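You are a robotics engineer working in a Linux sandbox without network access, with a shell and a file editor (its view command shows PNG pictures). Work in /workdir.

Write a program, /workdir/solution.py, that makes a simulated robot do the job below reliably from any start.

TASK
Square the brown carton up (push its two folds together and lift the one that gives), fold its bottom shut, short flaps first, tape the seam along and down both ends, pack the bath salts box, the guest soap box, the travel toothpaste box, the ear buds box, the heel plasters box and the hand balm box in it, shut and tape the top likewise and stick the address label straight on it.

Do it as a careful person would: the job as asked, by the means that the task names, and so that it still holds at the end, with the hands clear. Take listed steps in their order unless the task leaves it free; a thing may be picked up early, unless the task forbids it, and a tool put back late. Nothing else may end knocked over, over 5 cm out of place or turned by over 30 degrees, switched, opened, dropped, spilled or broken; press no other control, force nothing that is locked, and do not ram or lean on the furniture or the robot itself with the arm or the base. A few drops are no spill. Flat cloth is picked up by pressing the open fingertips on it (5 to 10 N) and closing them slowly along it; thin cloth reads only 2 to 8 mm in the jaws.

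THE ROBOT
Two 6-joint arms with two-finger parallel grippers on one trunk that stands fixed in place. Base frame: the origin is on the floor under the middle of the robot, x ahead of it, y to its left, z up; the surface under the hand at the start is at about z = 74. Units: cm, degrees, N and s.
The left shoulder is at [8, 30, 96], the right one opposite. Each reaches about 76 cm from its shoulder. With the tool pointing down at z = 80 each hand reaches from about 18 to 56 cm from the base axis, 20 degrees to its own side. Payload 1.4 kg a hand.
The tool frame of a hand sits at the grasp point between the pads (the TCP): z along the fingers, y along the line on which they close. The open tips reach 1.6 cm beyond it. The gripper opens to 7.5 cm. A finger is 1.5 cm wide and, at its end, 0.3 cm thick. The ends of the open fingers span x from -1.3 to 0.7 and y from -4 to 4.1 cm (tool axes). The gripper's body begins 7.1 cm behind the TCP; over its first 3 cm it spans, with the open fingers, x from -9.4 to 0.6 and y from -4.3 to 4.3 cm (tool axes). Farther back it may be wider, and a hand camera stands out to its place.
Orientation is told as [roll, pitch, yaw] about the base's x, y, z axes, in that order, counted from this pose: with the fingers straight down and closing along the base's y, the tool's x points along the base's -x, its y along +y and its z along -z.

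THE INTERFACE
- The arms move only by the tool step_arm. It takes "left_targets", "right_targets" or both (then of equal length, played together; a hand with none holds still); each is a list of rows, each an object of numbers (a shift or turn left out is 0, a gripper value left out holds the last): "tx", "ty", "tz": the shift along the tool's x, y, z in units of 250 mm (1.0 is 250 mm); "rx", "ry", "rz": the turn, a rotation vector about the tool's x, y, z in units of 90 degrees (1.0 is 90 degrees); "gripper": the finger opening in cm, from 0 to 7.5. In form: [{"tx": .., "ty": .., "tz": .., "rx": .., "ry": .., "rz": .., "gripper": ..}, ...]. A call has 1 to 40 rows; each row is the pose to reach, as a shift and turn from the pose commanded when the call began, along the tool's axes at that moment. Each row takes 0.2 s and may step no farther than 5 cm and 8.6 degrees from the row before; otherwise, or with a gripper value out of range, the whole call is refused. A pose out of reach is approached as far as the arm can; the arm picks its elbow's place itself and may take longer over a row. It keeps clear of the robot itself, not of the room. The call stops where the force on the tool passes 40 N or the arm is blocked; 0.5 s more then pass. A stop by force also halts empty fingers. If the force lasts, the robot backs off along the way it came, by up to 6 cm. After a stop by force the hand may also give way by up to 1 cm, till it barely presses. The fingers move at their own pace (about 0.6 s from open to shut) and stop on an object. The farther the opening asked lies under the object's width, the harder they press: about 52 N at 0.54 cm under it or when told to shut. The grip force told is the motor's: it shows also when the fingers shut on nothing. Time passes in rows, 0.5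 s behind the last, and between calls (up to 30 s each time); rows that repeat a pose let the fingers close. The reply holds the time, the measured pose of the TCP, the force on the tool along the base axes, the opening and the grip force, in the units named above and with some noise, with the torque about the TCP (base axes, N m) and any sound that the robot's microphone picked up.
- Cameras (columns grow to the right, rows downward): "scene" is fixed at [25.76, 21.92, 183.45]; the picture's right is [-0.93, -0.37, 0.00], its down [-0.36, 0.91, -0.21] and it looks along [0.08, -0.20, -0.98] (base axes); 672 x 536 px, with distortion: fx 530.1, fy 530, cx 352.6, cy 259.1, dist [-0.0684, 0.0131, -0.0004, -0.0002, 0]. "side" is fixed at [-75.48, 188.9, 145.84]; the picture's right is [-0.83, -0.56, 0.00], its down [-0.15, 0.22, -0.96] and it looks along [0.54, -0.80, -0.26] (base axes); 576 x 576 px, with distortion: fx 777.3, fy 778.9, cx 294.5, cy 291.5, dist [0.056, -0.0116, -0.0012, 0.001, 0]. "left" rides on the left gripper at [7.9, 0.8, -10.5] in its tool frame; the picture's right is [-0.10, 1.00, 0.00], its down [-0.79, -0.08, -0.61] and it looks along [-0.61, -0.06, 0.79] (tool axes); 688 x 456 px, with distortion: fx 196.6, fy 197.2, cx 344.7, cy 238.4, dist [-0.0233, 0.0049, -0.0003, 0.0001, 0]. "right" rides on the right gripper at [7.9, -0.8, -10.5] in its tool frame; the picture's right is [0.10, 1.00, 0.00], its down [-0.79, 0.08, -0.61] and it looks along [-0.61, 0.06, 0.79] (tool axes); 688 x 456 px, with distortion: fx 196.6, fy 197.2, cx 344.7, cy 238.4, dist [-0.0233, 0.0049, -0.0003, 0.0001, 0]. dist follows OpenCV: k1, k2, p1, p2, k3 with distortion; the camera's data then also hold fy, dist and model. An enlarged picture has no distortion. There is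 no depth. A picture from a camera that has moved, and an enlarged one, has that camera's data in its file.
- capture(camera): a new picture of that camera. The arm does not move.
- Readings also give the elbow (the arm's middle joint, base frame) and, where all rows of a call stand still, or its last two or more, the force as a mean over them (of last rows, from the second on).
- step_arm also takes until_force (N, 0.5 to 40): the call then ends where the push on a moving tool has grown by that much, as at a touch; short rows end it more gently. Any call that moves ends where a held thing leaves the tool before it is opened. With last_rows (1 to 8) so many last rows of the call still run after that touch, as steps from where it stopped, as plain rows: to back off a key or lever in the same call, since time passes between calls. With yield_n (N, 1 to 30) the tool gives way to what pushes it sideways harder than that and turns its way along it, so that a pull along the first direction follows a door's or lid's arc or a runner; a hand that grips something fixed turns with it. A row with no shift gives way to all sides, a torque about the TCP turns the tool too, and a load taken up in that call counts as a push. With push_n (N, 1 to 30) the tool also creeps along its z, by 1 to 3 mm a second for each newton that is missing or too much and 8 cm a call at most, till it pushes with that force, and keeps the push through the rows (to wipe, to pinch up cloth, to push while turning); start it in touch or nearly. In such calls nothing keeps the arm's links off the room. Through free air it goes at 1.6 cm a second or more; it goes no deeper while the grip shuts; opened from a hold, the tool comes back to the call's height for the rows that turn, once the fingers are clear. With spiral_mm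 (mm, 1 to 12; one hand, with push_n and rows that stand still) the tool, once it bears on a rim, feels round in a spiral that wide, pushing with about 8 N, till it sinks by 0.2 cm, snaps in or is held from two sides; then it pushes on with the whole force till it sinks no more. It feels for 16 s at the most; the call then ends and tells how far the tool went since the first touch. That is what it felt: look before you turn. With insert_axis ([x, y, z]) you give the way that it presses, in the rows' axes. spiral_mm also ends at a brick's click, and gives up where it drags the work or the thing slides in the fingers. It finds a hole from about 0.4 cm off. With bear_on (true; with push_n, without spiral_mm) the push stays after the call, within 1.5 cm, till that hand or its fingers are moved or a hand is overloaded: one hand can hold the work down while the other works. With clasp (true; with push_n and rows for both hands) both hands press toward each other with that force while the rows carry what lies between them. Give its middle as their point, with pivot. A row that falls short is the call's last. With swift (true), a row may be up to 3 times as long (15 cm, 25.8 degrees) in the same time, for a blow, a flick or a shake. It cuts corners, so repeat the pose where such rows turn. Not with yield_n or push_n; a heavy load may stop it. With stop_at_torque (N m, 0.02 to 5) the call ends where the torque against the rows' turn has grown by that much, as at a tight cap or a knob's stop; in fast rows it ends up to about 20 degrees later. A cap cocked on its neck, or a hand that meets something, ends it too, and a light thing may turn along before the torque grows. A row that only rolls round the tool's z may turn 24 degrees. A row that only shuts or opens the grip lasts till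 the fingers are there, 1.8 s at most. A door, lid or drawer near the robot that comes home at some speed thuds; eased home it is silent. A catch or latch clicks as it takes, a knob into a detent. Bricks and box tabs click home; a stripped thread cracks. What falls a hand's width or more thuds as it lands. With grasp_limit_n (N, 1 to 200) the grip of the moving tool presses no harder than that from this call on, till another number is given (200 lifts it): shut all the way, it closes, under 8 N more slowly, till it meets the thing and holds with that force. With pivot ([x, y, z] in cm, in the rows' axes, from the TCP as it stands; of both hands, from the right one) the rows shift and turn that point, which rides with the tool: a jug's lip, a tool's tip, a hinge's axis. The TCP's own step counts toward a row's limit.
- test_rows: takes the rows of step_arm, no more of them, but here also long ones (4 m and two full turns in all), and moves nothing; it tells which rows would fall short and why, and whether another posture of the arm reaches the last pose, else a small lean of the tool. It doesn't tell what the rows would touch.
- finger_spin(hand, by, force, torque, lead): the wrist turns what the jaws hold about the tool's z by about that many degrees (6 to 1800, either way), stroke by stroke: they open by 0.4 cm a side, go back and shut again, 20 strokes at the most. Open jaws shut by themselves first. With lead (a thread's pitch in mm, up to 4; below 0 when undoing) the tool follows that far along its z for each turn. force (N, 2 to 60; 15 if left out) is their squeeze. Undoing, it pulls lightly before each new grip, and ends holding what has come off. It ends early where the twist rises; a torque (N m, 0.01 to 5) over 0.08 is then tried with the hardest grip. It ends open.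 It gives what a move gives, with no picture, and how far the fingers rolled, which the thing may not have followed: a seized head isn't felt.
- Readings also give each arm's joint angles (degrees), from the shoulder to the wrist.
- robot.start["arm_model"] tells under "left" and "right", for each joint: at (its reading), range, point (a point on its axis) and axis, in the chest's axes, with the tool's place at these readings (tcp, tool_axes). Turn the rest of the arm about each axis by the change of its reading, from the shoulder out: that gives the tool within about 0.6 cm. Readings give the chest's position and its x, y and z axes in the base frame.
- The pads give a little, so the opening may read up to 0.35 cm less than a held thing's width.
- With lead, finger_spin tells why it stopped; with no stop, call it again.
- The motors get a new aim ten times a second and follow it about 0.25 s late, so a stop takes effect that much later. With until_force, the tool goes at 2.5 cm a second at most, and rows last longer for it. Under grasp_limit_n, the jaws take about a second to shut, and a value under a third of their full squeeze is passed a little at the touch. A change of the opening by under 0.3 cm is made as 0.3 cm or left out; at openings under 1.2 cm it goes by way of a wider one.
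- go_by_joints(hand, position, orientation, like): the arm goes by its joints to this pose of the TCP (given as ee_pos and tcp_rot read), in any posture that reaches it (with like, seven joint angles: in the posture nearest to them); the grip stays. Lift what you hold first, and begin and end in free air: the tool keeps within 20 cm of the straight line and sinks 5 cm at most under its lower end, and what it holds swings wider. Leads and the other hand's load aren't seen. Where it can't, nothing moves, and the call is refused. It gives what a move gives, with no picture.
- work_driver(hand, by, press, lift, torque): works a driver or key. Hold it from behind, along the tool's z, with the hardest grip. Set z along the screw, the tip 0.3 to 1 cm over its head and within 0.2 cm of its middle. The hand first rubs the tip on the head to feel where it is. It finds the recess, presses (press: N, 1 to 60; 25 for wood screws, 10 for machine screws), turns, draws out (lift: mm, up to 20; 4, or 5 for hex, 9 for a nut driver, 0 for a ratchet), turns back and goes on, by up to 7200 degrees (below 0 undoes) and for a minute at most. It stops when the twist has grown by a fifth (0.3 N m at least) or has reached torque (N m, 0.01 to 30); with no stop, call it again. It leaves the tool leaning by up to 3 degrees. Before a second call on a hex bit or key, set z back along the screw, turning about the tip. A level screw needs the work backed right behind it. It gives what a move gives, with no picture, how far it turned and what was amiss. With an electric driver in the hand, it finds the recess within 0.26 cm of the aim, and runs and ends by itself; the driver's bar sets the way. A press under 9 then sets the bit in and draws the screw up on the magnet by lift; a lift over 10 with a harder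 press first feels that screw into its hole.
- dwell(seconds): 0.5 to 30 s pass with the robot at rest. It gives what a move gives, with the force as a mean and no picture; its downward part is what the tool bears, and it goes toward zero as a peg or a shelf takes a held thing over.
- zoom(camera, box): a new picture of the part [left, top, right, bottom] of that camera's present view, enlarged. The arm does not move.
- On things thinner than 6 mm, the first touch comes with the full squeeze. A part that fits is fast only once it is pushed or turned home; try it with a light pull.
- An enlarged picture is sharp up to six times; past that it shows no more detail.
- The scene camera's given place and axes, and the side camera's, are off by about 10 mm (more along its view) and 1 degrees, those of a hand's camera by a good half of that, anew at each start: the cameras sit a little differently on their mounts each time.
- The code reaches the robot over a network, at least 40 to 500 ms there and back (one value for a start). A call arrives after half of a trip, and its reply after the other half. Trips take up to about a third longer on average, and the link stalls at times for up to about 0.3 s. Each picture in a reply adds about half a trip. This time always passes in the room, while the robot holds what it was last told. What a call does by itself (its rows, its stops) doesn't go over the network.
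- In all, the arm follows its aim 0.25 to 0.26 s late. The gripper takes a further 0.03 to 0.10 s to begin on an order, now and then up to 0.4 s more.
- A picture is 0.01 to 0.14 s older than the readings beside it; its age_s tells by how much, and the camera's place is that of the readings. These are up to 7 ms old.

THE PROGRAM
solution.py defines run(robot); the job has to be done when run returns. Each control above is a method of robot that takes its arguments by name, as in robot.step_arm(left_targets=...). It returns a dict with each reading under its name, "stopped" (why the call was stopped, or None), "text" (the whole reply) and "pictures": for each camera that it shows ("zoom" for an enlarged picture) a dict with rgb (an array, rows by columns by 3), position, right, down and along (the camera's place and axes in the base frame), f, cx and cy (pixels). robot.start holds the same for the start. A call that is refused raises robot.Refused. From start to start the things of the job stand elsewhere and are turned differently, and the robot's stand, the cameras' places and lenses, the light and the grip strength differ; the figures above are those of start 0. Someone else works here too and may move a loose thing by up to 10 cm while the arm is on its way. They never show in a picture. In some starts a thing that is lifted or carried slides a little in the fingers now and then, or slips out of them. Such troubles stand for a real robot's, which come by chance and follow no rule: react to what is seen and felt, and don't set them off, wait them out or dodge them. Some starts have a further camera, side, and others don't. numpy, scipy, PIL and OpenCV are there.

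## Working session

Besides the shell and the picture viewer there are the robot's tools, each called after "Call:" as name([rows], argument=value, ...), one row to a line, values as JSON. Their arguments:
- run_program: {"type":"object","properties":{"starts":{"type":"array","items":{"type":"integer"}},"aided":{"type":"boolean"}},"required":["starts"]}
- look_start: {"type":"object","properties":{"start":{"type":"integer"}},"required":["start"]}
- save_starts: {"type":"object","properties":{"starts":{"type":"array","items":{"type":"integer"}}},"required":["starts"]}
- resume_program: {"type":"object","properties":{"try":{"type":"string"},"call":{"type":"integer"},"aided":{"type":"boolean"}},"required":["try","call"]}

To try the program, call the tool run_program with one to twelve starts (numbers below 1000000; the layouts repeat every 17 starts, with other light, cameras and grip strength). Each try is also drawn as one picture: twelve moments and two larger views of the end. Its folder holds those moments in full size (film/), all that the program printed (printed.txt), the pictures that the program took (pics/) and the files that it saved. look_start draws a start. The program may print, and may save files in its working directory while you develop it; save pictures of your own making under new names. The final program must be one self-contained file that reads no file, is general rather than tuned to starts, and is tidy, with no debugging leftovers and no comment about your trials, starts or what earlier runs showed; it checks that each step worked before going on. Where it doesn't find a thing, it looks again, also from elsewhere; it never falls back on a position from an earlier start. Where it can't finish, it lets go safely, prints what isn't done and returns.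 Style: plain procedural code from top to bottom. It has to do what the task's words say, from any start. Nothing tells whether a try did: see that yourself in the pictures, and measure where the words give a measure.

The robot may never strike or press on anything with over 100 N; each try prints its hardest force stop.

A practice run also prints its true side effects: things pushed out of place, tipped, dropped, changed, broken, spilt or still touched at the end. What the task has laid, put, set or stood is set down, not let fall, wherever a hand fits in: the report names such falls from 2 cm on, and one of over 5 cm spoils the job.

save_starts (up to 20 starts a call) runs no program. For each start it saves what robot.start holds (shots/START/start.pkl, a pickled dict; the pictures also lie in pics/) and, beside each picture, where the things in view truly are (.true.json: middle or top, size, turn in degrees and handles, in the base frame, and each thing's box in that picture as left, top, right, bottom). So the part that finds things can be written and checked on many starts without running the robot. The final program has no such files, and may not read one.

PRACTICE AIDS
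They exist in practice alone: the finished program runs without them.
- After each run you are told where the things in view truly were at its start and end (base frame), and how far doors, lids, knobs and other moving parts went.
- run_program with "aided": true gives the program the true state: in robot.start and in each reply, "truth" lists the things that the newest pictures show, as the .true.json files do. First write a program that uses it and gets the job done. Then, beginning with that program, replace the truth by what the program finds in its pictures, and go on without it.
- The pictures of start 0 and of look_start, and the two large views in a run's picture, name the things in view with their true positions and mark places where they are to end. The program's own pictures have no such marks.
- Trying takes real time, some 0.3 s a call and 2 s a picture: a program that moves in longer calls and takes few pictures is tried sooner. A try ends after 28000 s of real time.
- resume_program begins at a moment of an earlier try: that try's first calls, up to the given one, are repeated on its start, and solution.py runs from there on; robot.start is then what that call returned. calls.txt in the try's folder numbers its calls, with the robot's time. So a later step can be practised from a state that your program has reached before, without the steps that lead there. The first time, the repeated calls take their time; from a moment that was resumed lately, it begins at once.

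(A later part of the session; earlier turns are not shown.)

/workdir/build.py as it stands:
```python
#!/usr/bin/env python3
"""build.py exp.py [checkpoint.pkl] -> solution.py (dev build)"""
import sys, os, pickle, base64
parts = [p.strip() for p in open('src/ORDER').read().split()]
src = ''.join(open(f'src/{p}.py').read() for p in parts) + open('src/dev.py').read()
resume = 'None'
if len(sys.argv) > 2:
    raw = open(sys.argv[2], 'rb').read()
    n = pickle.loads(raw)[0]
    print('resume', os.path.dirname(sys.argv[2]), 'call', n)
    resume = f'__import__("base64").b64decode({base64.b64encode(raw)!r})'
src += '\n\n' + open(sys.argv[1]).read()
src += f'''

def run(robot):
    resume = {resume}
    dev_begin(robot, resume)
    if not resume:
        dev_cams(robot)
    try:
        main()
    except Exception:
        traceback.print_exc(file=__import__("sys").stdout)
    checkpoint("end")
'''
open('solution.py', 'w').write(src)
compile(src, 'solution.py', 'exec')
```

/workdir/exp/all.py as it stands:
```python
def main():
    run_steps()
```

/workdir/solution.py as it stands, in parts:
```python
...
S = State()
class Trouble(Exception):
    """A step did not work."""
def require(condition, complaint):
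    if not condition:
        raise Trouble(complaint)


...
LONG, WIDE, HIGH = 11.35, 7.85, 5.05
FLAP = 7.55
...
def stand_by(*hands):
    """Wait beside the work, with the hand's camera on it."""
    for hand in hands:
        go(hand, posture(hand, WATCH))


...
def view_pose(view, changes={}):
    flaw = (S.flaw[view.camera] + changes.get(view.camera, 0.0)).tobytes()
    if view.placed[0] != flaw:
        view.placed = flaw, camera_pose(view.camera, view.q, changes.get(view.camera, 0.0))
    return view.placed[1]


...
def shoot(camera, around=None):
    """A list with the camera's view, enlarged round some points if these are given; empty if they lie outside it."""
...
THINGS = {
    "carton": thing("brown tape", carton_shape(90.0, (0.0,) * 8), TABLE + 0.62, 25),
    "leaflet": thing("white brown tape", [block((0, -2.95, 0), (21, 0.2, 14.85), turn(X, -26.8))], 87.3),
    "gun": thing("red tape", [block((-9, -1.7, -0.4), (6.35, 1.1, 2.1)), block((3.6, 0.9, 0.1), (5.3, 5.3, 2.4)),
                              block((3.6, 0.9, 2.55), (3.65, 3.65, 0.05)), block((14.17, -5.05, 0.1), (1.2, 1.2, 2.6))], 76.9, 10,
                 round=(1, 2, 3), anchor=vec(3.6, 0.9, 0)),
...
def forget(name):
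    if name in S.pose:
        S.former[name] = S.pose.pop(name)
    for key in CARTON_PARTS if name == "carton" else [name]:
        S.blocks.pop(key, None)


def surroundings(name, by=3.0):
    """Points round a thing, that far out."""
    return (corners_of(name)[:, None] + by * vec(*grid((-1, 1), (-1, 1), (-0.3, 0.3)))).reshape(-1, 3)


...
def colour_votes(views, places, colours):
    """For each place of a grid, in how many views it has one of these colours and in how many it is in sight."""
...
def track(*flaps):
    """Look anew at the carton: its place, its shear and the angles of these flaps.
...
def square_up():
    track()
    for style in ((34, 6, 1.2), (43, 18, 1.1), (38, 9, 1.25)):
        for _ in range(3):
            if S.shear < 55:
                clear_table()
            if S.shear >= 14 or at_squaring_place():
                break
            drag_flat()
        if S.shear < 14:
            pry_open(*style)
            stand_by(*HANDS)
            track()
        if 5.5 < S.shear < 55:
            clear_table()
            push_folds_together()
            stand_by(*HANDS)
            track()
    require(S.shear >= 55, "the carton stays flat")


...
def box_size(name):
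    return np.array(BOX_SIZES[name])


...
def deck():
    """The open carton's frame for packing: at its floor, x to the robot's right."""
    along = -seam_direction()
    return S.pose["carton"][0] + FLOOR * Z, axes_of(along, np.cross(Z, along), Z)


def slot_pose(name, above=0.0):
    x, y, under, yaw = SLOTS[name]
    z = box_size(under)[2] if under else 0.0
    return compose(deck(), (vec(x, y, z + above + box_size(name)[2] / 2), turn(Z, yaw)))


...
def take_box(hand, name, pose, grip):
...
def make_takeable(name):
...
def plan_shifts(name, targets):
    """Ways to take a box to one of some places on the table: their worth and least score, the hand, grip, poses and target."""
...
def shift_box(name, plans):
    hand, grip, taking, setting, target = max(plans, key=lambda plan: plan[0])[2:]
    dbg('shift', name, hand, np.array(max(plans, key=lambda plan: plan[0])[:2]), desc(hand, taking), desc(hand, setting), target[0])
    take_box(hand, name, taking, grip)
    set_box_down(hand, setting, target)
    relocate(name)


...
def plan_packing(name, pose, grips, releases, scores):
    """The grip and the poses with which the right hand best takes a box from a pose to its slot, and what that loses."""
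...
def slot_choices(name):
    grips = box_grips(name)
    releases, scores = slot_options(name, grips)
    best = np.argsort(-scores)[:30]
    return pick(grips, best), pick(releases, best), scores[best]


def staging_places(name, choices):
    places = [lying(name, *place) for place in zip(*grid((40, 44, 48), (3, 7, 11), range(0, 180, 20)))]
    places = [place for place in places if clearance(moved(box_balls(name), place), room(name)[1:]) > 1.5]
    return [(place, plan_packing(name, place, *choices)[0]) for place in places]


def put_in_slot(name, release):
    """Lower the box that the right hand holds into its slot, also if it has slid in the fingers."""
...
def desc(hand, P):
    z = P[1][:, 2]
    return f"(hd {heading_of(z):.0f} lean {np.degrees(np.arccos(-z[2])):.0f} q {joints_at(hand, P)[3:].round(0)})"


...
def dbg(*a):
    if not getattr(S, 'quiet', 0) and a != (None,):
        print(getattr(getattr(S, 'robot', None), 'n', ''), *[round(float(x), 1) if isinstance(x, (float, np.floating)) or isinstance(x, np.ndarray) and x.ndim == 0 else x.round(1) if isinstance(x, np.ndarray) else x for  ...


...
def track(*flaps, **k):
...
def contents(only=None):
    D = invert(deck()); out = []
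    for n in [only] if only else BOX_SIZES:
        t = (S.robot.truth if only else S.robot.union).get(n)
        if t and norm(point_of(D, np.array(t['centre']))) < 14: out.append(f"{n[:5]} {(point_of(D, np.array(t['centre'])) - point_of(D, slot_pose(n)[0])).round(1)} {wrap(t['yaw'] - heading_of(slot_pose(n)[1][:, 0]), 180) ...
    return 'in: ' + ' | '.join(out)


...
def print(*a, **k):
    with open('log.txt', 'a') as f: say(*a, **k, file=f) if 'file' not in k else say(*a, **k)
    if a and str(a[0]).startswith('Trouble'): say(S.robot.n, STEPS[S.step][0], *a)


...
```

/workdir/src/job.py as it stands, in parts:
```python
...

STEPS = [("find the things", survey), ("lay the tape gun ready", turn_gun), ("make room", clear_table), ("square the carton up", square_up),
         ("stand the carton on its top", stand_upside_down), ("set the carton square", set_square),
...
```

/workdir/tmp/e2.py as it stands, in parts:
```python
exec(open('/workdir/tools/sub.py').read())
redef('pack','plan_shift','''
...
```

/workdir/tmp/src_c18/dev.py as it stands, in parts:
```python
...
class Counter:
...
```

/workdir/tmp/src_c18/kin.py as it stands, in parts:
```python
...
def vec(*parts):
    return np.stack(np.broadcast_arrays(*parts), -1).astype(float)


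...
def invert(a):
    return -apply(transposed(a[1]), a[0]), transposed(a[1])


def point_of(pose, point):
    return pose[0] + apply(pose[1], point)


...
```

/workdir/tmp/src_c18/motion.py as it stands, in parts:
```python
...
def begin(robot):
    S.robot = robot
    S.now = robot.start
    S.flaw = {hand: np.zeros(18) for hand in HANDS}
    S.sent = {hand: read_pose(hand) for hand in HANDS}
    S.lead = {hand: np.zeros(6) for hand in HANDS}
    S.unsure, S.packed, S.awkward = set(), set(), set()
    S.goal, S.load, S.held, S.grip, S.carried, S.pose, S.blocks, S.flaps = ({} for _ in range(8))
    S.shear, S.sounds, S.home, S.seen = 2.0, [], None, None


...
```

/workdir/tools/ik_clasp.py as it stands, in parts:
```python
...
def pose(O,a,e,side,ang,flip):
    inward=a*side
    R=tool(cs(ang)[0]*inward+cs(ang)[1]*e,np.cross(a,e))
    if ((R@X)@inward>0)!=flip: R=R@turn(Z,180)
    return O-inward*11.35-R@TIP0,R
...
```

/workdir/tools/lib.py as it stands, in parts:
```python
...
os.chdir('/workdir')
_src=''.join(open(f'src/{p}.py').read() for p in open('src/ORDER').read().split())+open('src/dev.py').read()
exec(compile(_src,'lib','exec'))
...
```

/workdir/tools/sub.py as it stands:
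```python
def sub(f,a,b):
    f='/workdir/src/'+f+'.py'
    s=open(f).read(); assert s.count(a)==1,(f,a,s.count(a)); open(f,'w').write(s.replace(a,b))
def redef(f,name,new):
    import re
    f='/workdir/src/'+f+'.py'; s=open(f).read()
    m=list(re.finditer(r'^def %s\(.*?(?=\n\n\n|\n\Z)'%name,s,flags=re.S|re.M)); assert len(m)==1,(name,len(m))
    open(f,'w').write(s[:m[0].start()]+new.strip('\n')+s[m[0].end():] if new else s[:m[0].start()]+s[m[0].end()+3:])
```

```bash
cd /workdir && cat src/tape.py src/label.py
```

```text
# ---------------------------------------------------------------- the tape gun

# The gun's frame: x from the handle to the roll, y to the blade's side, z up as it lies.
ROLLER, ROLL, ROLLER_RADIUS = vec(14.17, -5.05, 0), vec(3.6, 0.9, 0), 1.2
GUN_WEIGHT, GUN_CENTRE = 4.3, vec(3, -0.5, 0)
GUN_BALLS = np.array([(*(ROLL + 3.4 * toward(a) + z * Z), 2.0) for a in range(0, 360, 40) for z in (-1, 1)]
                     + [(x, -1.7, -0.6, 1.6) for x in (-14, -11.5, -9, -6.5, -4)]
                     + [(*(ROLLER + z * Z), ROLLER_RADIUS) for z in (-1.6, 0, 1.6)] + [(11.5, -3.2, -2, 1.2), (9.5, -2.2, -2, 1.6)])
# The wrist can take the gun as it is found only one way round, and can tape with it only the other way round.
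GUN_GRIPS = [(vec(-6, -1.7, -0.6), aim(0, lean, roll)) for lean, roll in ((20, 0), (10, 180), (10, 0), (-5, 180), (-20, 180), (35, 0), (30, 180))]
PLAIN_GRIP, TAPING_GRIP = GUN_GRIPS[:2]
END_WALL, TAIL = LONG + ROLLER_RADIUS, 6.3
# The roller's places along the seam and below the top, and the gun's tilts.
FIRST_WALL = ((-END_WALL - 1.5, 6.0, 10), (-END_WALL, -1, 10))
LAST_WALL = ((9.5, 0, 30), (END_WALL + 1, -1, 58), (END_WALL, TAIL, 55), (END_WALL, TAIL, 35))


def at_gun(pose, grip):
    """How much room the right hand has to take the gun with a grip."""
    return min(margin("right", backed_off(compose(pose, grip), by), hand_balls(5.5), room("gun")[1:]) for by in (0, 6))


def handiest_grip(pose):
    return first_good(GUN_GRIPS, lambda grip: min(slack("right", backed_off(compose(pose, grip), by)) for by in (0, 6)), 5)


def take_gun(grip):
    """Take the gun by its handle and raise it a little."""
    for name in [name for name in SLOTS if name in S.pose and name not in S.packed]:
        if clearance(moved(hand_balls(5.5), compose(S.pose["gun"], grip)), S.blocks[name]) < 0.2:
            move_aside(name)
    fingers(right=5.5)
    go("right", backed_off(compose(S.pose["gun"], grip), 6))
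    stayed("gun")
    pose = compose(S.pose["gun"], grip)
    move(right=[backed_off(pose, 3), pose], step=1.0, hold=1)
    fingers(5, right=0)
    require(abs(gap("right") - 2.2) < 0.5, "the fingers missed the gun's handle")
    S.home = S.home or S.pose["gun"]
    take_up("right", "gun", grip, GUN_BALLS)
    S.load["right"] = GUN_WEIGHT, point_of(invert(grip), GUN_CENTRE)
    lift(2.5 * Z, "right", step=1.0)


def lay_gun(target):
    pose = compose(target, S.grip["right"])
    go("right", shifted(pose, 2.5 * Z))
    move(right=[pose], step=0.6)
    S.load.clear()
    move(right=[pose], hold=1)
    let_go("right", target, 5.5)
    move(right=[backed_off(pose, 6)])


def turn_gun():
    """Lay the gun down aside, turned so that it can be taken either way round."""
    def judge(pose):
        balls = moved(GUN_BALLS, pose)
        return min(clearance(balls, room("gun")[1:] + work_area()), (balls[:, 0] - balls[:, 3]).min() - S.near_edge + 4, 69 + balls[:, 1].min(),
                   *(at_gun(pose, grip) for grip in grips))

    relocate("gun")
    take_gun(handiest_grip(S.pose["gun"]))
    grips = PLAIN_GRIP, TAPING_GRIP, S.grip["right"], handiest_grip(S.home)
    places = [(vec(x, y, THINGS["gun"].height), turn(Z, yaw)) for x, y, yaw in zip(*grid(range(34, 56, 3), range(-58, -41, 3), range(35, 86, 10)))]
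    target = first_good(sorted(places, key=lambda pose: norm(pose[0] - (42, -54, 77))), judge, 2.0)
    dbg('gun to', target[0], heading_of(target[1][:, 0]))
    lay_gun(target)
    stand_by("right")
    relocate("gun")


def fetch_gun(grip):
    relocate("gun")
    if at_gun(S.pose["gun"], grip) < 0.3:
        turn_gun()
    take_gun(grip)


def return_gun():
    fetch_gun(handiest_grip(S.home))
    lay_gun(S.home)
    stand_by("right")
    relocate("gun")
    require(norm(S.pose["gun"][0] - S.home[0]) < 3 and angle_between(S.pose["gun"][1], S.home[1]) < 15, "the gun is not back")


def gun_axes(travel, tilt):
    """The gun upright over its roller, its handle tilted ahead by an angle."""
    c, s = cos_sin(tilt)
    return axes_of(-s * travel - c * Z, s * Z - c * travel, np.cross(Z, travel))


def roller_spot(along, down):
    """The roller's middle when it lies at a distance along the seam and below its place on top of the carton."""
    return S.pose["carton"][0] + along * seam_direction() + (HIGH + WALL / 2 + ROLLER_RADIUS - down) * Z


def rolling(along, down, tilt, push=np.zeros(3)):
    """The right hand's pose with the gun's roller at a place on the seam, where it exerts a force."""
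    grip = S.grip.get("right", TAPING_GRIP)
    return placed(roller_spot(along, down), gun_axes(seam_direction(), tilt) @ grip[1], point_of(invert(grip), ROLLER), push)


def hand_with_gun():
    return np.vstack([hand_balls(2.2), moved(GUN_BALLS, invert(TAPING_GRIP))])


def straddle():
    """The left hand's pose with a fingertip on each long flap."""
    R = aim(heading_of(-seam_direction()), 50)
    return roller_spot(6, ROLLER_RADIUS - 0.5) - R @ TIP_BALL, R


def plan_hold():
    """The margin and the pose of the left hand as it presses on the carton's top while the gun works on the last wall."""
    rival = np.vstack([body_balls("right", rolling(*stage), hand_with_gun()) for stage in LAST_WALL])
    heading, lean, along = grid(range(-130, -50, 10), (36, 46, 56), (-4, 0, 4))
    R = aim(heading, lean)
    poses = roller_spot(along[:, None], ROLLER_RADIUS - 0.5) + 5 * np.cross(seam_direction(), Z) - R @ TIP_BALL, R
    margins = np.minimum(margin("left", poses, hand_balls(0, 1.0), room(*CARTON_PARTS), rival), slack("left", shifted(poses, 4 * Z)) / 6 + 1)
    return margins.max(), pick(poses, margins.argmax())


def seam_spot(end):
    """Where the carton can stand for its long flaps to be folded and taped."""
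    def taping():
        least = min(margin("right", rolling(*stage), hand_with_gun(), room(*CARTON_PARTS)) for stage in FIRST_WALL + LAST_WALL)
        return min(least + 0.3, plan_hold()[0])

    def judge(pose):
        return min(supposing(pose, lambda: min(plan_long_breaks(end)[-1], carton_margin([pose]))),
                   supposing(pose, taping, {(face, end): 90.0 for face in LONG_FACES}))

    return first_good([spot_pose(spot, end) for spot in SEAM_SPOTS], judge)


def gaps_to_seam(end):
    """How far the far and the near long flap's edges are from the seam, seen from above."""
    return FLAP * (1 - cos_sin(angles_of(faces_for_hands(LONG_FACES).values(), end))[1])


def shut_enough(end):
    return gaps_to_seam(end).sum() < 6.0


def hold_flaps_down(end):
    """Press both long flaps shut with the left hand, a finger on each."""
    faces = faces_for_hands(LONG_FACES)
    far, near = gaps_to_seam(end)
    pose, aside = straddle(), (far - near) / 2 * outward(faces["left"])
    fingers(left=7.5)
    go("left", shifted(pose, 7 * Z + aside))
    move([with_tip(shifted(pose, 3.5 * Z + aside), -4 * Z), with_tip(shifted(pose, 1.5 * Z), -10 * Z), with_tip(pose, -20 * Z)], step=0.7)
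    note_flaps(LONG_FACES, end, 90.0)


def lay_tape(way, *stages):
    """Roll through some stages, pushing one way, and harder from then on if no tape is heard to come off the roll."""
    move(right=[rolling(*stage, S.push * way) for stage in stages], step=0.55)
    dbg(gt('laid'), S.push)
    if "rip" not in S.sounds:
        S.push = min(S.push + 2, 12)


def start_strip():
    """Roll tape up the first end wall and over its edge.

    The roller must be rising when it takes hold, or the strip tears off again."""
    go("right", rolling(*FIRST_WALL[0]))
    for S.push in (7, 9, 11):
        ahead = S.push * seam_direction()
        move(right=[rolling(-END_WALL - 0.8, 5.0, 10), rolling(-END_WALL - 0.6, 7.0, 10)], step=0.6)
        move(right=[rolling(-END_WALL, 6.6, 10), rolling(-END_WALL, 5.4, 10, ahead), rolling(-END_WALL, 3.9, 10, ahead)], step=0.6)
        dbg(gt('press'))
        if S.sounds[-1:] == ["rip"]:
            break
    require("rip" in S.sounds, "the tape does not take hold")
    move(right=[rolling(-END_WALL, 2.2, 10, ahead), rolling(-END_WALL, 2.2, 10)], step=0.6)
    S.push += 1
    for landing in (-9.5, -8.7, -7.5):
        move(right=[rolling(-END_WALL - 0.5, -1.5, 10), rolling(landing, -1.5, 10)], step=0.6)
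        dbg(gt('above'))
        landing += np.clip(falls_short("right") @ seam_direction(), 0, 2.5)
        move(right=[rolling(landing, -1.5, 10), rolling(landing, 0, 10)], step=0.6)
        dbg(gt('landed'))
        lay_tape(-Z, (landing, 0, 10), (landing + 2.5, 0, 10))
        if falls_short("right") @ seam_direction() < 2.4:
            return


def roll_along_seam():
    """The left hand gives way to the roller, and then holds the carton down beside the seam."""
    lay_tape(-Z, (1, 0, 10))
    move([straddle(), shifted(straddle(), 3 * Z + 2 * seam_direction())], step=1.0)
    fingers(left=0)
    stand_by("left")
    lay_tape(-Z, (9.5, 0, 30))
    least, holding = plan_hold()
    dbg('hold', least)
    go("left", shifted(holding, 3 * Z))
    move([holding, with_tip(holding, -21 * Z), with_tip(holding, 4 * seam_direction() - 21 * Z)], step=0.8)


def end_strip():
    """Roll the tape down the last wall and tilt the blade into it till it is heard to part."""
    back = -seam_direction()
    move(right=[rolling(9.5, 0, 30), rolling(10, -1, 35), rolling(END_WALL + 1, -1, 58), rolling(END_WALL + 1, 2.4, 58), rolling(END_WALL, 2.4, 58)], step=0.7)
    S.push -= 1
    lay_tape(back, (END_WALL, 2.4, 58), (END_WALL, 2.4, 58), (END_WALL, 4.6, 57))
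    lay_tape(back, (END_WALL, TAIL, 55), (END_WALL, TAIL, 55))
    for tilts in ((48, 41, 34, 27), (21,), (15,)):
        move(right=[rolling(END_WALL, TAIL, tilt, 6 * back) for tilt in np.repeat(tilts, 2)], step=0.5)
        dbg(gt('cut'))
        if "snap" in S.sounds:
            break
    move(right=[rolling(END_WALL + 1, TAIL, 27), rolling(END_WALL + 4, 5, 27), rolling(END_WALL + 2, -8, 20)], step=1.0)
    move([aimed("left")[:2], shifted(aimed("left")[:2], 4 * Z)])


def tape_share(view, points):
    """At which share of some points on the strip's line a view shows the tape: redder than the carton beside it, or glossy."""
    spots = points[:, None] + np.array([-4.2, -1.2, 1.2, 4.2])[:, None] * np.cross(Z, seam_direction())
    pixels = project(view.lens, view_pose(view), spots)[0].astype(np.float32)
    colours = np.log(cv2.remap(cv2.blur(view.rgb, (5, 5)), pixels, None, cv2.INTER_LINEAR, borderMode=cv2.BORDER_REPLICATE))
    steps = colours[:, 1:3] - colours[:, ::3]
    brighter, redder = steps.mean(-1).min(1), (steps @ (1, -1, 0)).min(1)
    dbg('brighter', brighter[::3] * 10, 'redder', redder[::3] * 10)
    return np.mean((brighter > 0.08) | (redder > 0.03))


def seam_is_taped():
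    points = roller_spot(np.linspace(-10, 10, 15)[:, None], ROLLER_RADIUS)
    return all(tape_share(view, points) > 0.85 for view in shoot("scene", surroundings("carton")))


def end_is_taped(hand):
    """Look at the end wall on a hand's side."""
    points = roller_spot(SIDE[hand] * LONG, ROLLER_RADIUS + np.linspace(1.0, 3.4, 7)[:, None])
    around = np.vstack([points + side * np.cross(Z, seam_direction()) for side in (-4.5, 4.5)])
    go(hand, viewpoint(hand, around[::3], SIDE[hand] * seam_direction()))
    rest()
    views = shoot(hand, np.vstack([around - 3 * Z, around + 2 * Z]))
    dbg(keep('end' + hand, views))
    stand_by(hand)
    return all(tape_share(view, points) > 0.8 for view in views)


def tape_seam(end):
    look_at_flaps(LONG_FACES, end)
    fetch_gun(TAPING_GRIP)
    go("right", rolling(-3, -10, 20))
    look_in_hand("right", 0.8)
    require(norm(S.grip["right"][0] - TAPING_GRIP[0]) < 1.3, "the gun has slid in the fingers")
    track()
    hold_flaps_down(end)
    start_strip()
    roll_along_seam()
    end_strip()
    stand_by("left")
    lay_gun(S.former["gun"])
    stand_by("right")
    note_flaps(SHORT_FACES + LONG_FACES, end, 90.0)
    track()
    require(seam_is_taped(), "the tape does not cover the seam")
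    require(all(map(end_is_taped, HANDS)), "the tape does not run down both ends")


# ---------------------------------------------------------------- the address label

LABEL_PINCH, LABEL_OFF_SEAM = -4.2, 3.8
LABEL_BALLS = np.array([(x, y, -0.3 * (y + 4), 1.5) for x in (-2.5, 2.5) for y in (-1.5, 1.5, 4.5)])


def label_place():
    """The label's pose on the shut carton: beside the seam and along it."""
    along = -seam_direction()
    return S.pose["carton"][0] + (HIGH + WALL / 2) * Z + LABEL_OFF_SEAM * np.cross(Z, along), axes_of(np.cross(along, Z), along, Z)


def take_label():
    """Pinch the end of the label that stands out of the feeder, and draw it off."""
    relocate("label")
    slant, lean, roll = grid(range(-40, 41, 5), (66, 72, 78), (90, -90))
    R = aim(90 + slant, lean, roll)
    grips, pose = (LABEL_PINCH * Y - R @ TIP, R), S.pose["label"]
    stages = [pose, shifted(pose, -11 * pose[1][:, 1] + Z), shifted(label_place(), 1.3 * Z)]
    margins = np.minimum.reduce([slack("left", compose(stage, grips)) / 6 for stage in stages]
                                + [margin("left", compose(stage, grips), hand_balls(3.0, -1.0), room("label")) for stage in stages[:2]])
    k = np.argmax(np.minimum(margins, 1.5) - abs(slant) / 60 + lean / 60)
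    grip = pick(grips, k)
    dbg('label', margins[k], slant[k], lean[k], roll[k])
    fingers(left=3.0)
    go("left", shifted(compose(pose, grip), -5 * pose[1][:, 1]))
    stayed("label")
    pose = S.pose["label"]
    move([compose(pose, grip)], step=0.8, hold=1)
    settle(left=compose(pose, grip))
    fingers(6, left=0)
    S.blocks["feeder"] = S.blocks["label"][1:]
    take_up("left", "label", grip, LABEL_BALLS)
    move([compose(shifted(pose, -back * pose[1][:, 1] + up * Z), grip) for back, up in ((3, 0.3), (11, 1), (13, 8))], step=0.6)
    note("label", pose)
    if still_there("label"):
        empty_hand("left")
        del S.blocks["feeder"]
        raise Trouble("the label stayed on the feeder")
    forget("label")


def stick_label():
    """Lay the label's free end on the carton, press it on, let go of the other end and wipe it all down."""
    target = label_place()
    pose = compose(shifted(target, 1.3 * Z), S.grip["left"])
    go("left", shifted(pose, 6 * Z))
    settle(left=shifted(pose, 6 * Z))
    lift(-6 * Z, "left", step=0.6)
    wipe = [target[1] @ vec(x, y - 2.5, 0) for x, y in ((0, 4.8), (2.4, 4.8), (2.4, -4.8), (0, -4.8), (0, 4.8), (-2.4, 4.8), (-2.4, -4.8))]
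    press, least = best_touch("right", point_of(target, vec(0, 2.5, 0.5)), Z, body_balls("left", pose, hand_balls(2)), wipe)
    dbg('press', least, desc('right', press))
    fingers(right=0)
    go("right", shifted(press, 4 * Z))
    move(right=[press, with_tip(press, -12 * Z)], step=0.6, hold=2)
    let_go("left", target, 1.6)
    del S.blocks["label"]
    move([shifted(pose, -4 * target[1][:, 1]), shifted(pose, -6 * target[1][:, 1] + 7 * Z)], step=0.8)
    spots = [shifted(press, by) for by in wipe]
    holding = press_down([roller_spot(9.5, ROLLER_RADIUS - 0.5) + side * target[1][:, 0] for side in (0, 4, -4)], spots, 20)
    move(right=[with_tip(spot, -6 * Z) for spot in [press] + spots] + [spots[-1], shifted(spots[-1], 4 * Z)], step=0.8)
    ease_off(holding)
    stand_by("right")


def check_label():
    track()
    S.pose["label"] = place = label_place()
    views, blocks, S.blocks = views_of("label"), S.blocks, {}
    fit = snap_to_edges(views, ["label"], {"label": 2 * ON_TABLE})["label"]
    S.blocks = blocks
    dbg('label fit', 100 * fit, angle_between(S.pose["label"][1], place[1]), S.pose['label'][0] - place[0])
    require(fit > 0.5 and angle_between(S.pose["label"][1], place[1]) < 10, "the label does not lie straight on the carton")
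```

```bash
cd /workdir && for f in $(grep -l "left the tool" runs/1[01]*/log.txt runs/09*/log.txt); do grep -A1 "left the tool" $f | grep -q "put_in_slot" && { echo == $f; grep -A6 "left the tool" $f | grep -A5 -B1 "put_in_slot" | cut -c1-230; tail -1 $f | cut -c1-100; }; done
```

```text
== runs/113_start32/log.txt
  [call 684 step_arm: stopped in row 3 (right hand): the held thing left the tool; the comma F [0.1, 0.3, 0.6] [-0.4, 0.3, 0.9]]
684 TROUBLE Trouble('a move was stopped') @ pack_box:2587 > put_in_slot:2575 > move:322 > play:348  th=87.4 bb=90 fb=90 ft=-1 lb=90 lt=8 [50.1, -11.3, 79.2] -64.0 90
Trouble: a move was stopped
692 TRACK true [ 43.3 -15.   79.2] hd -64 up [ 0. -0.  1.] th 87 ft=-1 rb=90 | prior (-0.1,0.1,-0.0) hd 0.4 sh 0  | seen (-0.1,-0.1,-0.0) hd 0.3 sh 0  0.84
696 TRACK true [ 43.3 -15.   79.2] hd -64 up [ 0. -0.  1.] th 87 ft=-1 rb=90 | prior (-0.1,-0.1,-0.0) hd 0.3 sh 0  | seen (-0.1,-0.1,-0.0) hd 0.3 sh 0  0.84
696 in: heel  [-0.2  0.6 -0. ] 1 0 | trave [-0.1 -0.3 -0. ] -11 0 | guest [ 0.3  0.8 -0. ] -0 0 | bath  [-0.6 -0.7 -0.1] -2 3
DONE pack the bath salts box cpu 6 == checkpoint 14 at call 699 t=1803.5
== checkpoint end at call 1034 t=2674.6
== runs/113_start44/log.txt
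  [call 690 step_arm: stopped in row 5 (right hand): the held thing left the tool; the comma F [1.2, 1.9, 0.0] [0.3, 0.0, -1.8]]
690 TROUBLE Trouble('a move was stopped') @ pack_box:2587 > put_in_slot:2560 > go:680 > move:322 > play:348  th=87.4 fb=90 lb=90 lt=8 [50.1, -11.1, 79.2] -64.0 90
Trouble: a move was stopped
703 TRACK true [ 43.4 -14.8  79.2] hd -64 up [ 0. -0.  1.] th 87 rb=90 | prior (0.1,-0.1,-0.0) hd -0.2 sh -0  | seen (0.1,-0.1,-0.0) hd -0.2 sh -0  0.8
707 faces guest soap box [4.  2.5 2.6 2.6 5.3 3.3] [8.2 5.2 3. ]
710 SEEN guest 0.1,0.0,-0 moved 3.7
713 SEEN guest 0.1,-0.1,-0 moved 0.2
--
  [call 781 step_arm: stopped in row 5 (right hand): the held thing left the tool; the comma F [0.5, 0.3, -0.5] [-0.1, -1.2, 1.1]]
781 TROUBLE Trouble('a move was stopped') @ pack_box:2587 > put_in_slot:2560 > go:680 > move:322 > play:348  th=87.4 rb=90 [50.2, -11.2, 79.2] -64.0 90
Trouble: a move was stopped
793 TRACK true [ 43.4 -14.8  79.2] hd -64 up [-0.  0.  1.] th 87 rb=90 | prior (0.1,-0.0,-0.0) hd -0.2 sh 0  | seen (0.1,-0.1,-0.0) hd -0.1 sh -0  0.74
796 faces hand balm box [4.7 5.8 4.5 4.4 6.8 5.1] [5.6 4.8 4. ]
799 SEEN hand  0.0,-0.1,-1 moved 1.7
799 pack hand balm box 1.0 1.5 [-0.   0.1  2.2] (hd 0 lean 0 q [63.  0. 90.]) (hd 0 lean 0 q [54. -0. -1.])
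== checkpoint end at call 1138 t=2586.3
== runs/117_start65/log.txt
  [call 708 step_arm: stopped in row 6 (right hand): the held thing left the tool; the comma F [0.5, 0.0, -0.8] [-2.7, -2.9, -0.6]]
708 TROUBLE Trouble('a move was stopped') @ pack_box:2611 > put_in_slot:2584 > go:682 > move:322 > play:348  th=87.4 fb=90 ft=-1 lb=90 lt=9 [49.8, -11.0, 79.2] -64.0 90
Trouble: a move was stopped
717 TRACK true [ 43.  -14.7  79.2] hd -64 up [0. 0. 1.] th 87 ft=-1 rb=90 | prior (0.1,-0.2,-0.0) hd -0.0 sh 0  | seen (0.1,-0.2,-0.0) hd -0.0 sh 0  0.78
724 SEEN bath  0.0,-0.0,1 moved 0.1
724 pack bath salts box 1.0 0.8 [-0.8  0.   2.2] (hd -48 lean 12 q [ 64.  11. -72.]) (hd 56 lean 24 q [ 15. -16.  81.])
728 seen from right 62.7 [-0.1  0.2 -0.5] 0.0
== checkpoint end at call 1060 t=2791.7
```

```bash
cd /workdir && cat > tmp/e3.py <<'EOF'
exec(open('/workdir/tools/sub.py').read())
sub('square','((34, 6, 1.2), (43, 18, 1.1), (38, 9, 1.25))','((38, 9, 1.25), (43, 18, 1.2), (34, 6, 1.25))')
redef('pack','pack_box','''
def seen_inside(name, pose, size, least):
    """Whether a box's colours cover a share of a block's top in the open carton, as far as the camera overhead can look in."""
    view = shoot("scene", surroundings("carton"))[0]
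    top = point_of(pose, vec(*np.meshgrid(*2 * [np.linspace(-0.4, 0.4, 15)]), 0.5) * size)
    eye, rim = view_pose(view)[0], S.pose["carton"][0][2] + HIGH + FLAP
    at_rim = point_of(invert(S.pose["carton"]), top + (eye - top) * (rim - top[..., 2:]) / (eye[2] - top[..., 2:]))
    coloured, in_sight = colour_votes([view], top, THINGS[name].colours)[(abs(at_rim[..., :2]) < (LONG - 1, WIDE - 1)).all(-1)].sum(0)
    dbg('inside', name, 100 * coloured / (in_sight + 0.001), in_sight)
    return coloured >= least * in_sight


def pack_box(name):
    if name not in S.pose and seen_inside(name, deck(), vec(2 * LONG, 2 * WIDE, 8), 0.04):
        S.packed.add(name)
        print(f"The {name} has fallen into the carton.")
        return
    if name not in S.packed:
        make_takeable(name)
        choices = slot_choices(name)
        if plan_packing(name, S.pose[name], *choices)[0] < 0.5:
            plans = plan_shifts(name, staging_places(name, choices))
            require(plans, f"no hand reaches the {name}")
            shift_box(name, plans)
        score, grip, taking, release = plan_packing(name, S.pose[name], *choices)
        dbg('pack', name, score, choices[2][0], grip[0], desc('right', taking), desc('right', release))
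        take_box("right", name, taking, grip)
        put_in_slot(name, release)
        stand_by("right")
    track()
    dbg(contents())
    if not seen_inside(name, slot_pose(name), box_size(name), 0.2):
        S.packed.discard(name)
        forget(name)
        raise Trouble(f"the {name} is not seen in its slot")
''')
EOF
python3 tmp/e3.py; cat > final.py <<'EOF'
#!/usr/bin/env python3
"""final.py -> solution.py without the dev parts"""
import re, subprocess, sys
parts = open('src/ORDER').read().split()
src = ''.join(open(f'src/{p}.py').read() for p in parts)
src = ''.join(line for line in src.splitlines(True) if not re.match(r'\s*dbg\(', line))
src = ''.join(re.sub(r'  # final: (.*)', '', line) if '# final: ' not in line else re.match(r'\s*', line)[0] + line.split('# final: ')[1] for line in src.splitlines(True))
out = sys.argv[1] if len(sys.argv) > 1 else 'solution.py'
open(out, 'w').write(src)
compile(src, out, 'exec')
print(len(src.splitlines()), 'lines', 'dbg' in src)
EOF
python3 final.py tmp/final.py; python3 -m pyflakes tmp/final.py 2>&1 | head -30; sed -n 1,30p src/kin.py
```

```text
2899 lines False
python3.13: No module named pyflakes
import functools
import itertools
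import math
import re
from types import SimpleNamespace

import cv2
import numpy as np
from scipy import ndimage
from scipy.optimize import least_squares
from scipy.spatial.transform import Rotation

# ---------------------------------------------------------------- geometry and the arms' kinematics
# A pose is a pair of place and axes. Most functions take one value or a whole array of them.

HANDS = ("left", "right")
SIDE = {"left": 1.0, "right": -1.0}
TABLE = 74.0
X, Y, Z = np.eye(3)
TOOL_DOWN = np.diag([-1.0, 1.0, -1.0])
WRIST_TO_TCP = np.array([4.4, 0.0, 16.635])
JOINT_LOW = np.array([-140.0, -88.0, 22.0, -88.0, -88.0, -118.0])
JOINT_HIGH = np.array([140.0, 118.0, 175.0, 88.0, 88.0, 118.0])
JOINT_STIFFNESS = np.array([80.0, 80.0, 80.0, 11.0, 11.0, 11.0])
JOINT_LAG = np.array([0.24, 0.55, 0.55, 0.5, 0.45, 0.4])


def vec(*parts):
    return np.stack(np.broadcast_arrays(*parts), -1).astype(float)
```

```bash
cd /workdir && cat > tmp/e4.py <<'EOF'
exec(open('/workdir/tools/sub.py').read())
sub('pack','''    if name not in S.pose and seen_inside(name, deck(), vec(2 * LONG, 2 * WIDE, 8), 0.04):
''','''    lost = name == S.on_the_way and name not in S.pose and not S.held
    if lost and seen_inside(name, deck(), vec(2 * LONG, 2 * WIDE, 8), 0.04):
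''')
sub('pack','''        put_in_slot(name, release)
''','''        S.on_the_way = name
        put_in_slot(name, release)
''')
sub('motion','S.shear, S.sounds, S.home, S.seen = 2.0, [], None, None','S.shear, S.sounds, S.home, S.seen, S.on_the_way = 2.0, [], None, None, None')
sub('job','("make room", clear_table), ("square the carton up", square_up),','("make room", clear_table), ("square the carton up", square_up),')
EOF
python3 tmp/e4.py; cat > tools/unused.py <<'EOF'
"""names that are stored but never read in a file's functions, and functions never used"""
import ast,sys,re
src=open(sys.argv[1]).read(); tree=ast.parse(src)
for f in [n for n in tree.body if isinstance(n,ast.FunctionDef)]:
    st={n.id for n in ast.walk(f) if isinstance(n,ast.Name) and isinstance(n.ctx,ast.Store)}|{a.arg for a in f.args.args}
    ld={n.id for n in ast.walk(f) if isinstance(n,ast.Name) and isinstance(n.ctx,ast.Load)}
    if st-ld-{'_'}: print(f.name,st-ld-{'_'})
names=[n.name for n in tree.body if isinstance(n,(ast.FunctionDef,ast.ClassDef))]+[t.id for n in tree.body if isinstance(n,ast.Assign) for x in n.targets for t in ast.walk(x) if isinstance(t,ast.Name)]
print('unused',[n for n in names if len(re.findall(r'\b%s\b'%n,src))<2])
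import collections
print('twice',[n for n,c in collections.Counter(names).items() if c>1])
import builtins
known=set(names)|set(dir(builtins))|{(a.asname or a.name) for n in tree.body if isinstance(n,(ast.Import,ast.ImportFrom)) for a in n.names}
for f in [n for n in tree.body if isinstance(n,ast.FunctionDef)]:
    st={n.id for n in ast.walk(f) if isinstance(n,ast.Name) and isinstance(n.ctx,ast.Store)}|{a.arg for n in ast.walk(f) if isinstance(n,ast.arguments) for a in n.args+n.kwonlyargs+[x for x in (n.vararg,n.kwarg) if x]}|{n.name for n in ast.walk(f) if isinstance(n,(ast.FunctionDef,ast.ExceptHandler))}
    ld={n.id for n in ast.walk(f) if isinstance(n,ast.Name) and isinstance(n.ctx,ast.Load)}
    if ld-st-known: print('UNDEFINED',f.name,ld-st-known)
print('imports unused',[n for n in known-set(names)-set(dir(builtins)) if len(re.findall(r'\b%s\b'%n,src))<2])
print('long lines',sum(len(l)>140 for l in src.splitlines()), max(map(len,src.splitlines())))
EOF
python3 final.py tmp/final.py; python3 tools/unused.py tmp/final.py; cat src/turn.py
```

```text
2901 lines False
break_short_flaps {'least', 'also'}
overbend_short_flaps {'least'}
break_long_flaps {'least'}
drag_flat {'least'}
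raise_carton {'least'}
press_down {'least'}
slide_carton {'least'}
roll_along_seam {'least'}
pack_box {'score'}
stick_label {'least'}
unused []
twice []
imports unused ['least_squares']
long lines 21 159


# ---------------------------------------------------------------- moving and turning the carton

def carton_blocks(*without):
    return [one for name, blocks in carton_parts(S.flaps, S.shear).items() if name not in without for one in blocks]


def carton_margin(poses):
    """How far the carton keeps from all else at these poses."""
    points = point_of(invert(S.pose["carton"]), edge_points("carton")[::3])
    balls = np.c_[points, np.zeros(len(points))]
    return min(clearance(moved(balls, pose), room(*CARTON_PARTS)[1:]) for pose in poses)


def tumble(start, angle, place, heading):
    """The carton's poses as it is turned about its long axis, just over the table, while it goes to a place and heading."""
    spin = wrap(heading - heading_of(start[1][:, 0]), 180)
    return [shifted(on_table((start[0] + t * (place - start[0]), turn(Z, t * spin) @ start[1] @ turn(X, t * angle)), carton_blocks()),
                    0.2 * (0 < t < 1) * Z) for t in np.linspace(0, 1, 7)]


def flap_grips(face, end, alongs=(-4, 0, 4)):
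    return compose(flap_frame(face, end, S.flaps.get((face, end), 0.0), S.shear), pinches(1.5, alongs))


def best_grip(hand, face, end, poses):
    """The margin and the pose, in the carton's frame, of the pinch of a flap that leaves most room through all these poses."""
    grips = flap_grips(face, end)
    margins = [margin(hand, compose(pose, grips), hand_balls(4.0), room(*CARTON_PARTS)) for pose in poses]
    margins.append(2 * clearance(moved(hand_balls(4.0, -0.5), compose(poses[0], grips)), blocks_at(S.pose["carton"], carton_blocks((face, end)))))
    margins += [slack(hand, backed_off(compose(pose, grips))) / 6 for pose in (poses[0], poses[-1])]
    least = np.minimum.reduce(margins)
    k = np.argmax(np.minimum(least, 2.5) + 0.05 * np.mean(margins, 0))
    return least[k], pick(grips, k)


def reach_in(hand, pose, opening, back=4.5):
    """Bring the open fingers round a flap, after a last look at the carton."""
    fingers(**{hand: opening})
    go(hand, backed_off(pose, back))
    pose = compose(stayed("carton"), pose)
    move(**{hand: [pose]}, step=1.0)
    return pose


def pinched(*hands):
    require(all(0.1 < gap(hand) < 0.6 for hand in hands), "the fingers missed the flap")


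def carry(hand, grip, poses):
    """Lead the pinched carton through its poses."""
    pinched(hand)
    move(**{hand: [compose(pose, grip) for pose in poses]}, step=1.2, swing=4.0, hold=2)
    dbg(fl('carried'))
    note_carton(poses[-1])


def leave_flap(hand):
    fingers(**{hand: 3.0})
    move(**{hand: [backed_off(aimed(hand))]}, step=1.5)


def plan_raise(end, place, heading):
    """The margin, the grip and the poses with which the left hand stands the lying carton up with this end on top.

    Where the hand cannot lie level it meets the upper flap askew, which bends a little."""
    start, face = S.pose["carton"], max(LONG_FACES, key=lambda face: outward(face)[2])
    way = np.sign((start[1] @ turn(X, 90.0))[2, 2]) * ENDS[end]
    poses, plans = tumble(start, 90 * way, place, heading), []
    line = point_of(compose(start, flap_frame(face, end, 0, S.shear)), (FLAP - 1.5) * Y)
    for tilt in (0, 20):
        askew = turn(start[1][:, 0], way * tilt)
        path = [(line + askew @ (start[0] - line), askew @ start[1])] + poses[1 + tilt // 15:]
        least, grip = best_grip("left", face, end, path)
        plans.append((min(least, carton_margin(poses), 2.0) - tilt / 40, grip, path))
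    return max(plans, key=lambda plan: plan[0])


def raise_carton(end, spots):
    spot = first_good(spots, lambda spot: plan_raise(end, *spot)[0], 1.3)
    least, grip, poses = plan_raise(end, *spot)
    dbg('raise', spot, least, desc('left', compose(poses[0], grip)), desc('left', compose(poses[-1], grip)))
    pinch = reach_in("left", compose(poses[0], grip), 4.0)
    move([shifted(pinch, angle_between(poses[0][1], S.pose["carton"][1]) / 14 * Z)], grip={"left": 0}, step=0.5, hold=4)
    carry("left", grip, poses[1:])
    leave_flap("left")


def plan_laying(place, heading):
    """The margin, the grip, the poses and the hand's way off with which the right hand lays the carton on its near
    wall: it pinches the far top flap by its end, past the short flap."""
    start, far = S.pose["carton"], faces_for_hands(LONG_FACES)["left"]
    poses = tumble(start, 90 if far == "back" else -90, place, heading)
    inward = -seam_direction()
    pinch = point_of(compose(start, flap_frame(far, "top", 0, S.shear)), 3.2 * Y) - 10.3 * inward, aim(heading_of(inward), 50, 180)
    grip = compose(invert(start), pinch)
    hands = [compose(pose, grip) for pose in poses]
    leaving = [shifted(hands[-1], up * Z - 6.5 * toward(heading)) for up in (0.6, 7)]
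    least = min(margin("right", pose, hand_balls(3.0), room(*CARTON_PARTS)[k == 0:]) for k, pose in enumerate(hands + leaving))
    return min(least, carton_margin(poses)), grip, poses, leaving


def press_down(spots, beside, force):
    """Hold the carton down with the left fingertips, clear of the right hand at some poses, and of where the motors aim."""
    rival = np.vstack([body_balls("right", shifted(pose, by), hand_balls(3.0)) + (0, 0, 0, 1) for pose in beside for by in (0 * Z, force / 3.5 * Z)])
    press, least = first_good([best_touch("left", spot, Z, rival) for spot in spots], lambda plan: plan[1])
    dbg('press', least, desc('left', press))
    fingers(left=0)
    go("left", shifted(press, 3 * Z))
    move([press, with_tip(press, -force * Z)], step=0.8)
    return press


def ease_off(press):
    move([press, shifted(press, 4 * Z)], step=1.0)
    stand_by("left")


def lay_on_side(spots):
    def judge(spot):
        least, _, poses, _ = plan_laying(*spot)
        return min(least, supposing(poses[-1], lambda: max(plan_raise("top", *spot)[0] for spot in UPRIGHT_SPOTS[::3]))) if least > 0 else least

    spot = first_good(spots, judge, 1.3)
    least, grip, poses, leaving = plan_laying(*spot)
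    pinch, inward = compose(poses[0], grip), -seam_direction()
    far = outward(faces_for_hands(LONG_FACES)["left"])
    dbg('lay', spot, least)
    fingers(right=3.0)
    go("right", shifted(pinch, -4.5 * inward + Z))
    press = press_down([roller_spot(-1, ROLLER_RADIUS - 0.5) + 5 * far], [shifted(pinch, by * inward) for by in (-4, 3)], 22)
    move(right=[shifted(pinch, -2.5 * inward), with_tip(pinch, 6 * inward)], step=0.6, hold=2)
    fingers(5, right=0)
    move(right=[pinch], step=0.8)
    ease_off(press)
    carry("right", grip, poses[1:])
    # The short flap's edge holds the inner finger like a barb.
    press = press_down([poses[-1][0] + (WIDE + 0.5) * Z + along * toward(spot[1]) for along in (0, 3, 6)], [aimed("right"), leaving[0]], 16)
    move(right=[shifted(aimed("right"), 0.6 * Z)], grip={"right": 1.6}, hold=3)
    move(right=leaving[:1], step=0.7, hold=2)
    dbg(fl('out'))
    ease_off(press)
    move(right=leaving[1:])


def slide_carton(end, target):
    """Pinch a long flap and slide the standing carton to a pose."""
    for _ in range(3):
        if norm(target[0] - S.pose["carton"][0]) < 1.5 and angle_between(target[1], S.pose["carton"][1]) < 3.5:
            return
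        poses = [between(S.pose["carton"], target, t)[:2] for t in np.linspace(0, 1, 5)]
        least, grip, hand = max([(*best_grip(hand, face, end, poses), hand) for hand in HANDS for face in LONG_FACES], key=lambda plan: plan[0])
        dbg('slide', hand, least, desc(hand, compose(poses[0], grip)), desc(hand, compose(poses[-1], grip)))
        reach_in(hand, compose(poses[0], grip), 4.0)
        fingers(5, **{hand: 0})
        carry(hand, grip, poses[1:] + [target])
        leave_flap(hand)
        stand_by(hand)
        track()


def spot_pose(spot, end):
    """The standing carton's pose at a place and heading, turned whichever way round is nearer."""
    heading = heading_of(S.pose["carton"][1][:, 0])
    return standing(*spot[0][:2], heading + wrap(spot[1] - heading, 180), end)


def spots(*ranges):
    return [(vec(x, y, TABLE), heading) for x, y, heading in itertools.product(*ranges)]


UPSIDE_DOWN_SPOTS = spots((44,), (-5,), (-65, -55))
LYING_SPOTS = spots((50,), (-7, -11), (-44, -54)) + spots((47, 45), (-15, -19), (-54, -64))
UPRIGHT_SPOTS = spots((47,), (-7,), (-24, -44)) + spots((45,), (-15,), (-24, -44))
PACKING_SPOT = vec(43, -15, TABLE), -65
SEAM_SPOTS = spots((50, 48, 46), (-7, -10, -13), (-26, -30, -35))
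```

```bash
cd /workdir && sed -i '/^from scipy.optimize import least_squares/d' src/kin.py && grep -n least_squares src/*.py; python3 build.py exp/all.py
```

```text
(no output)
```

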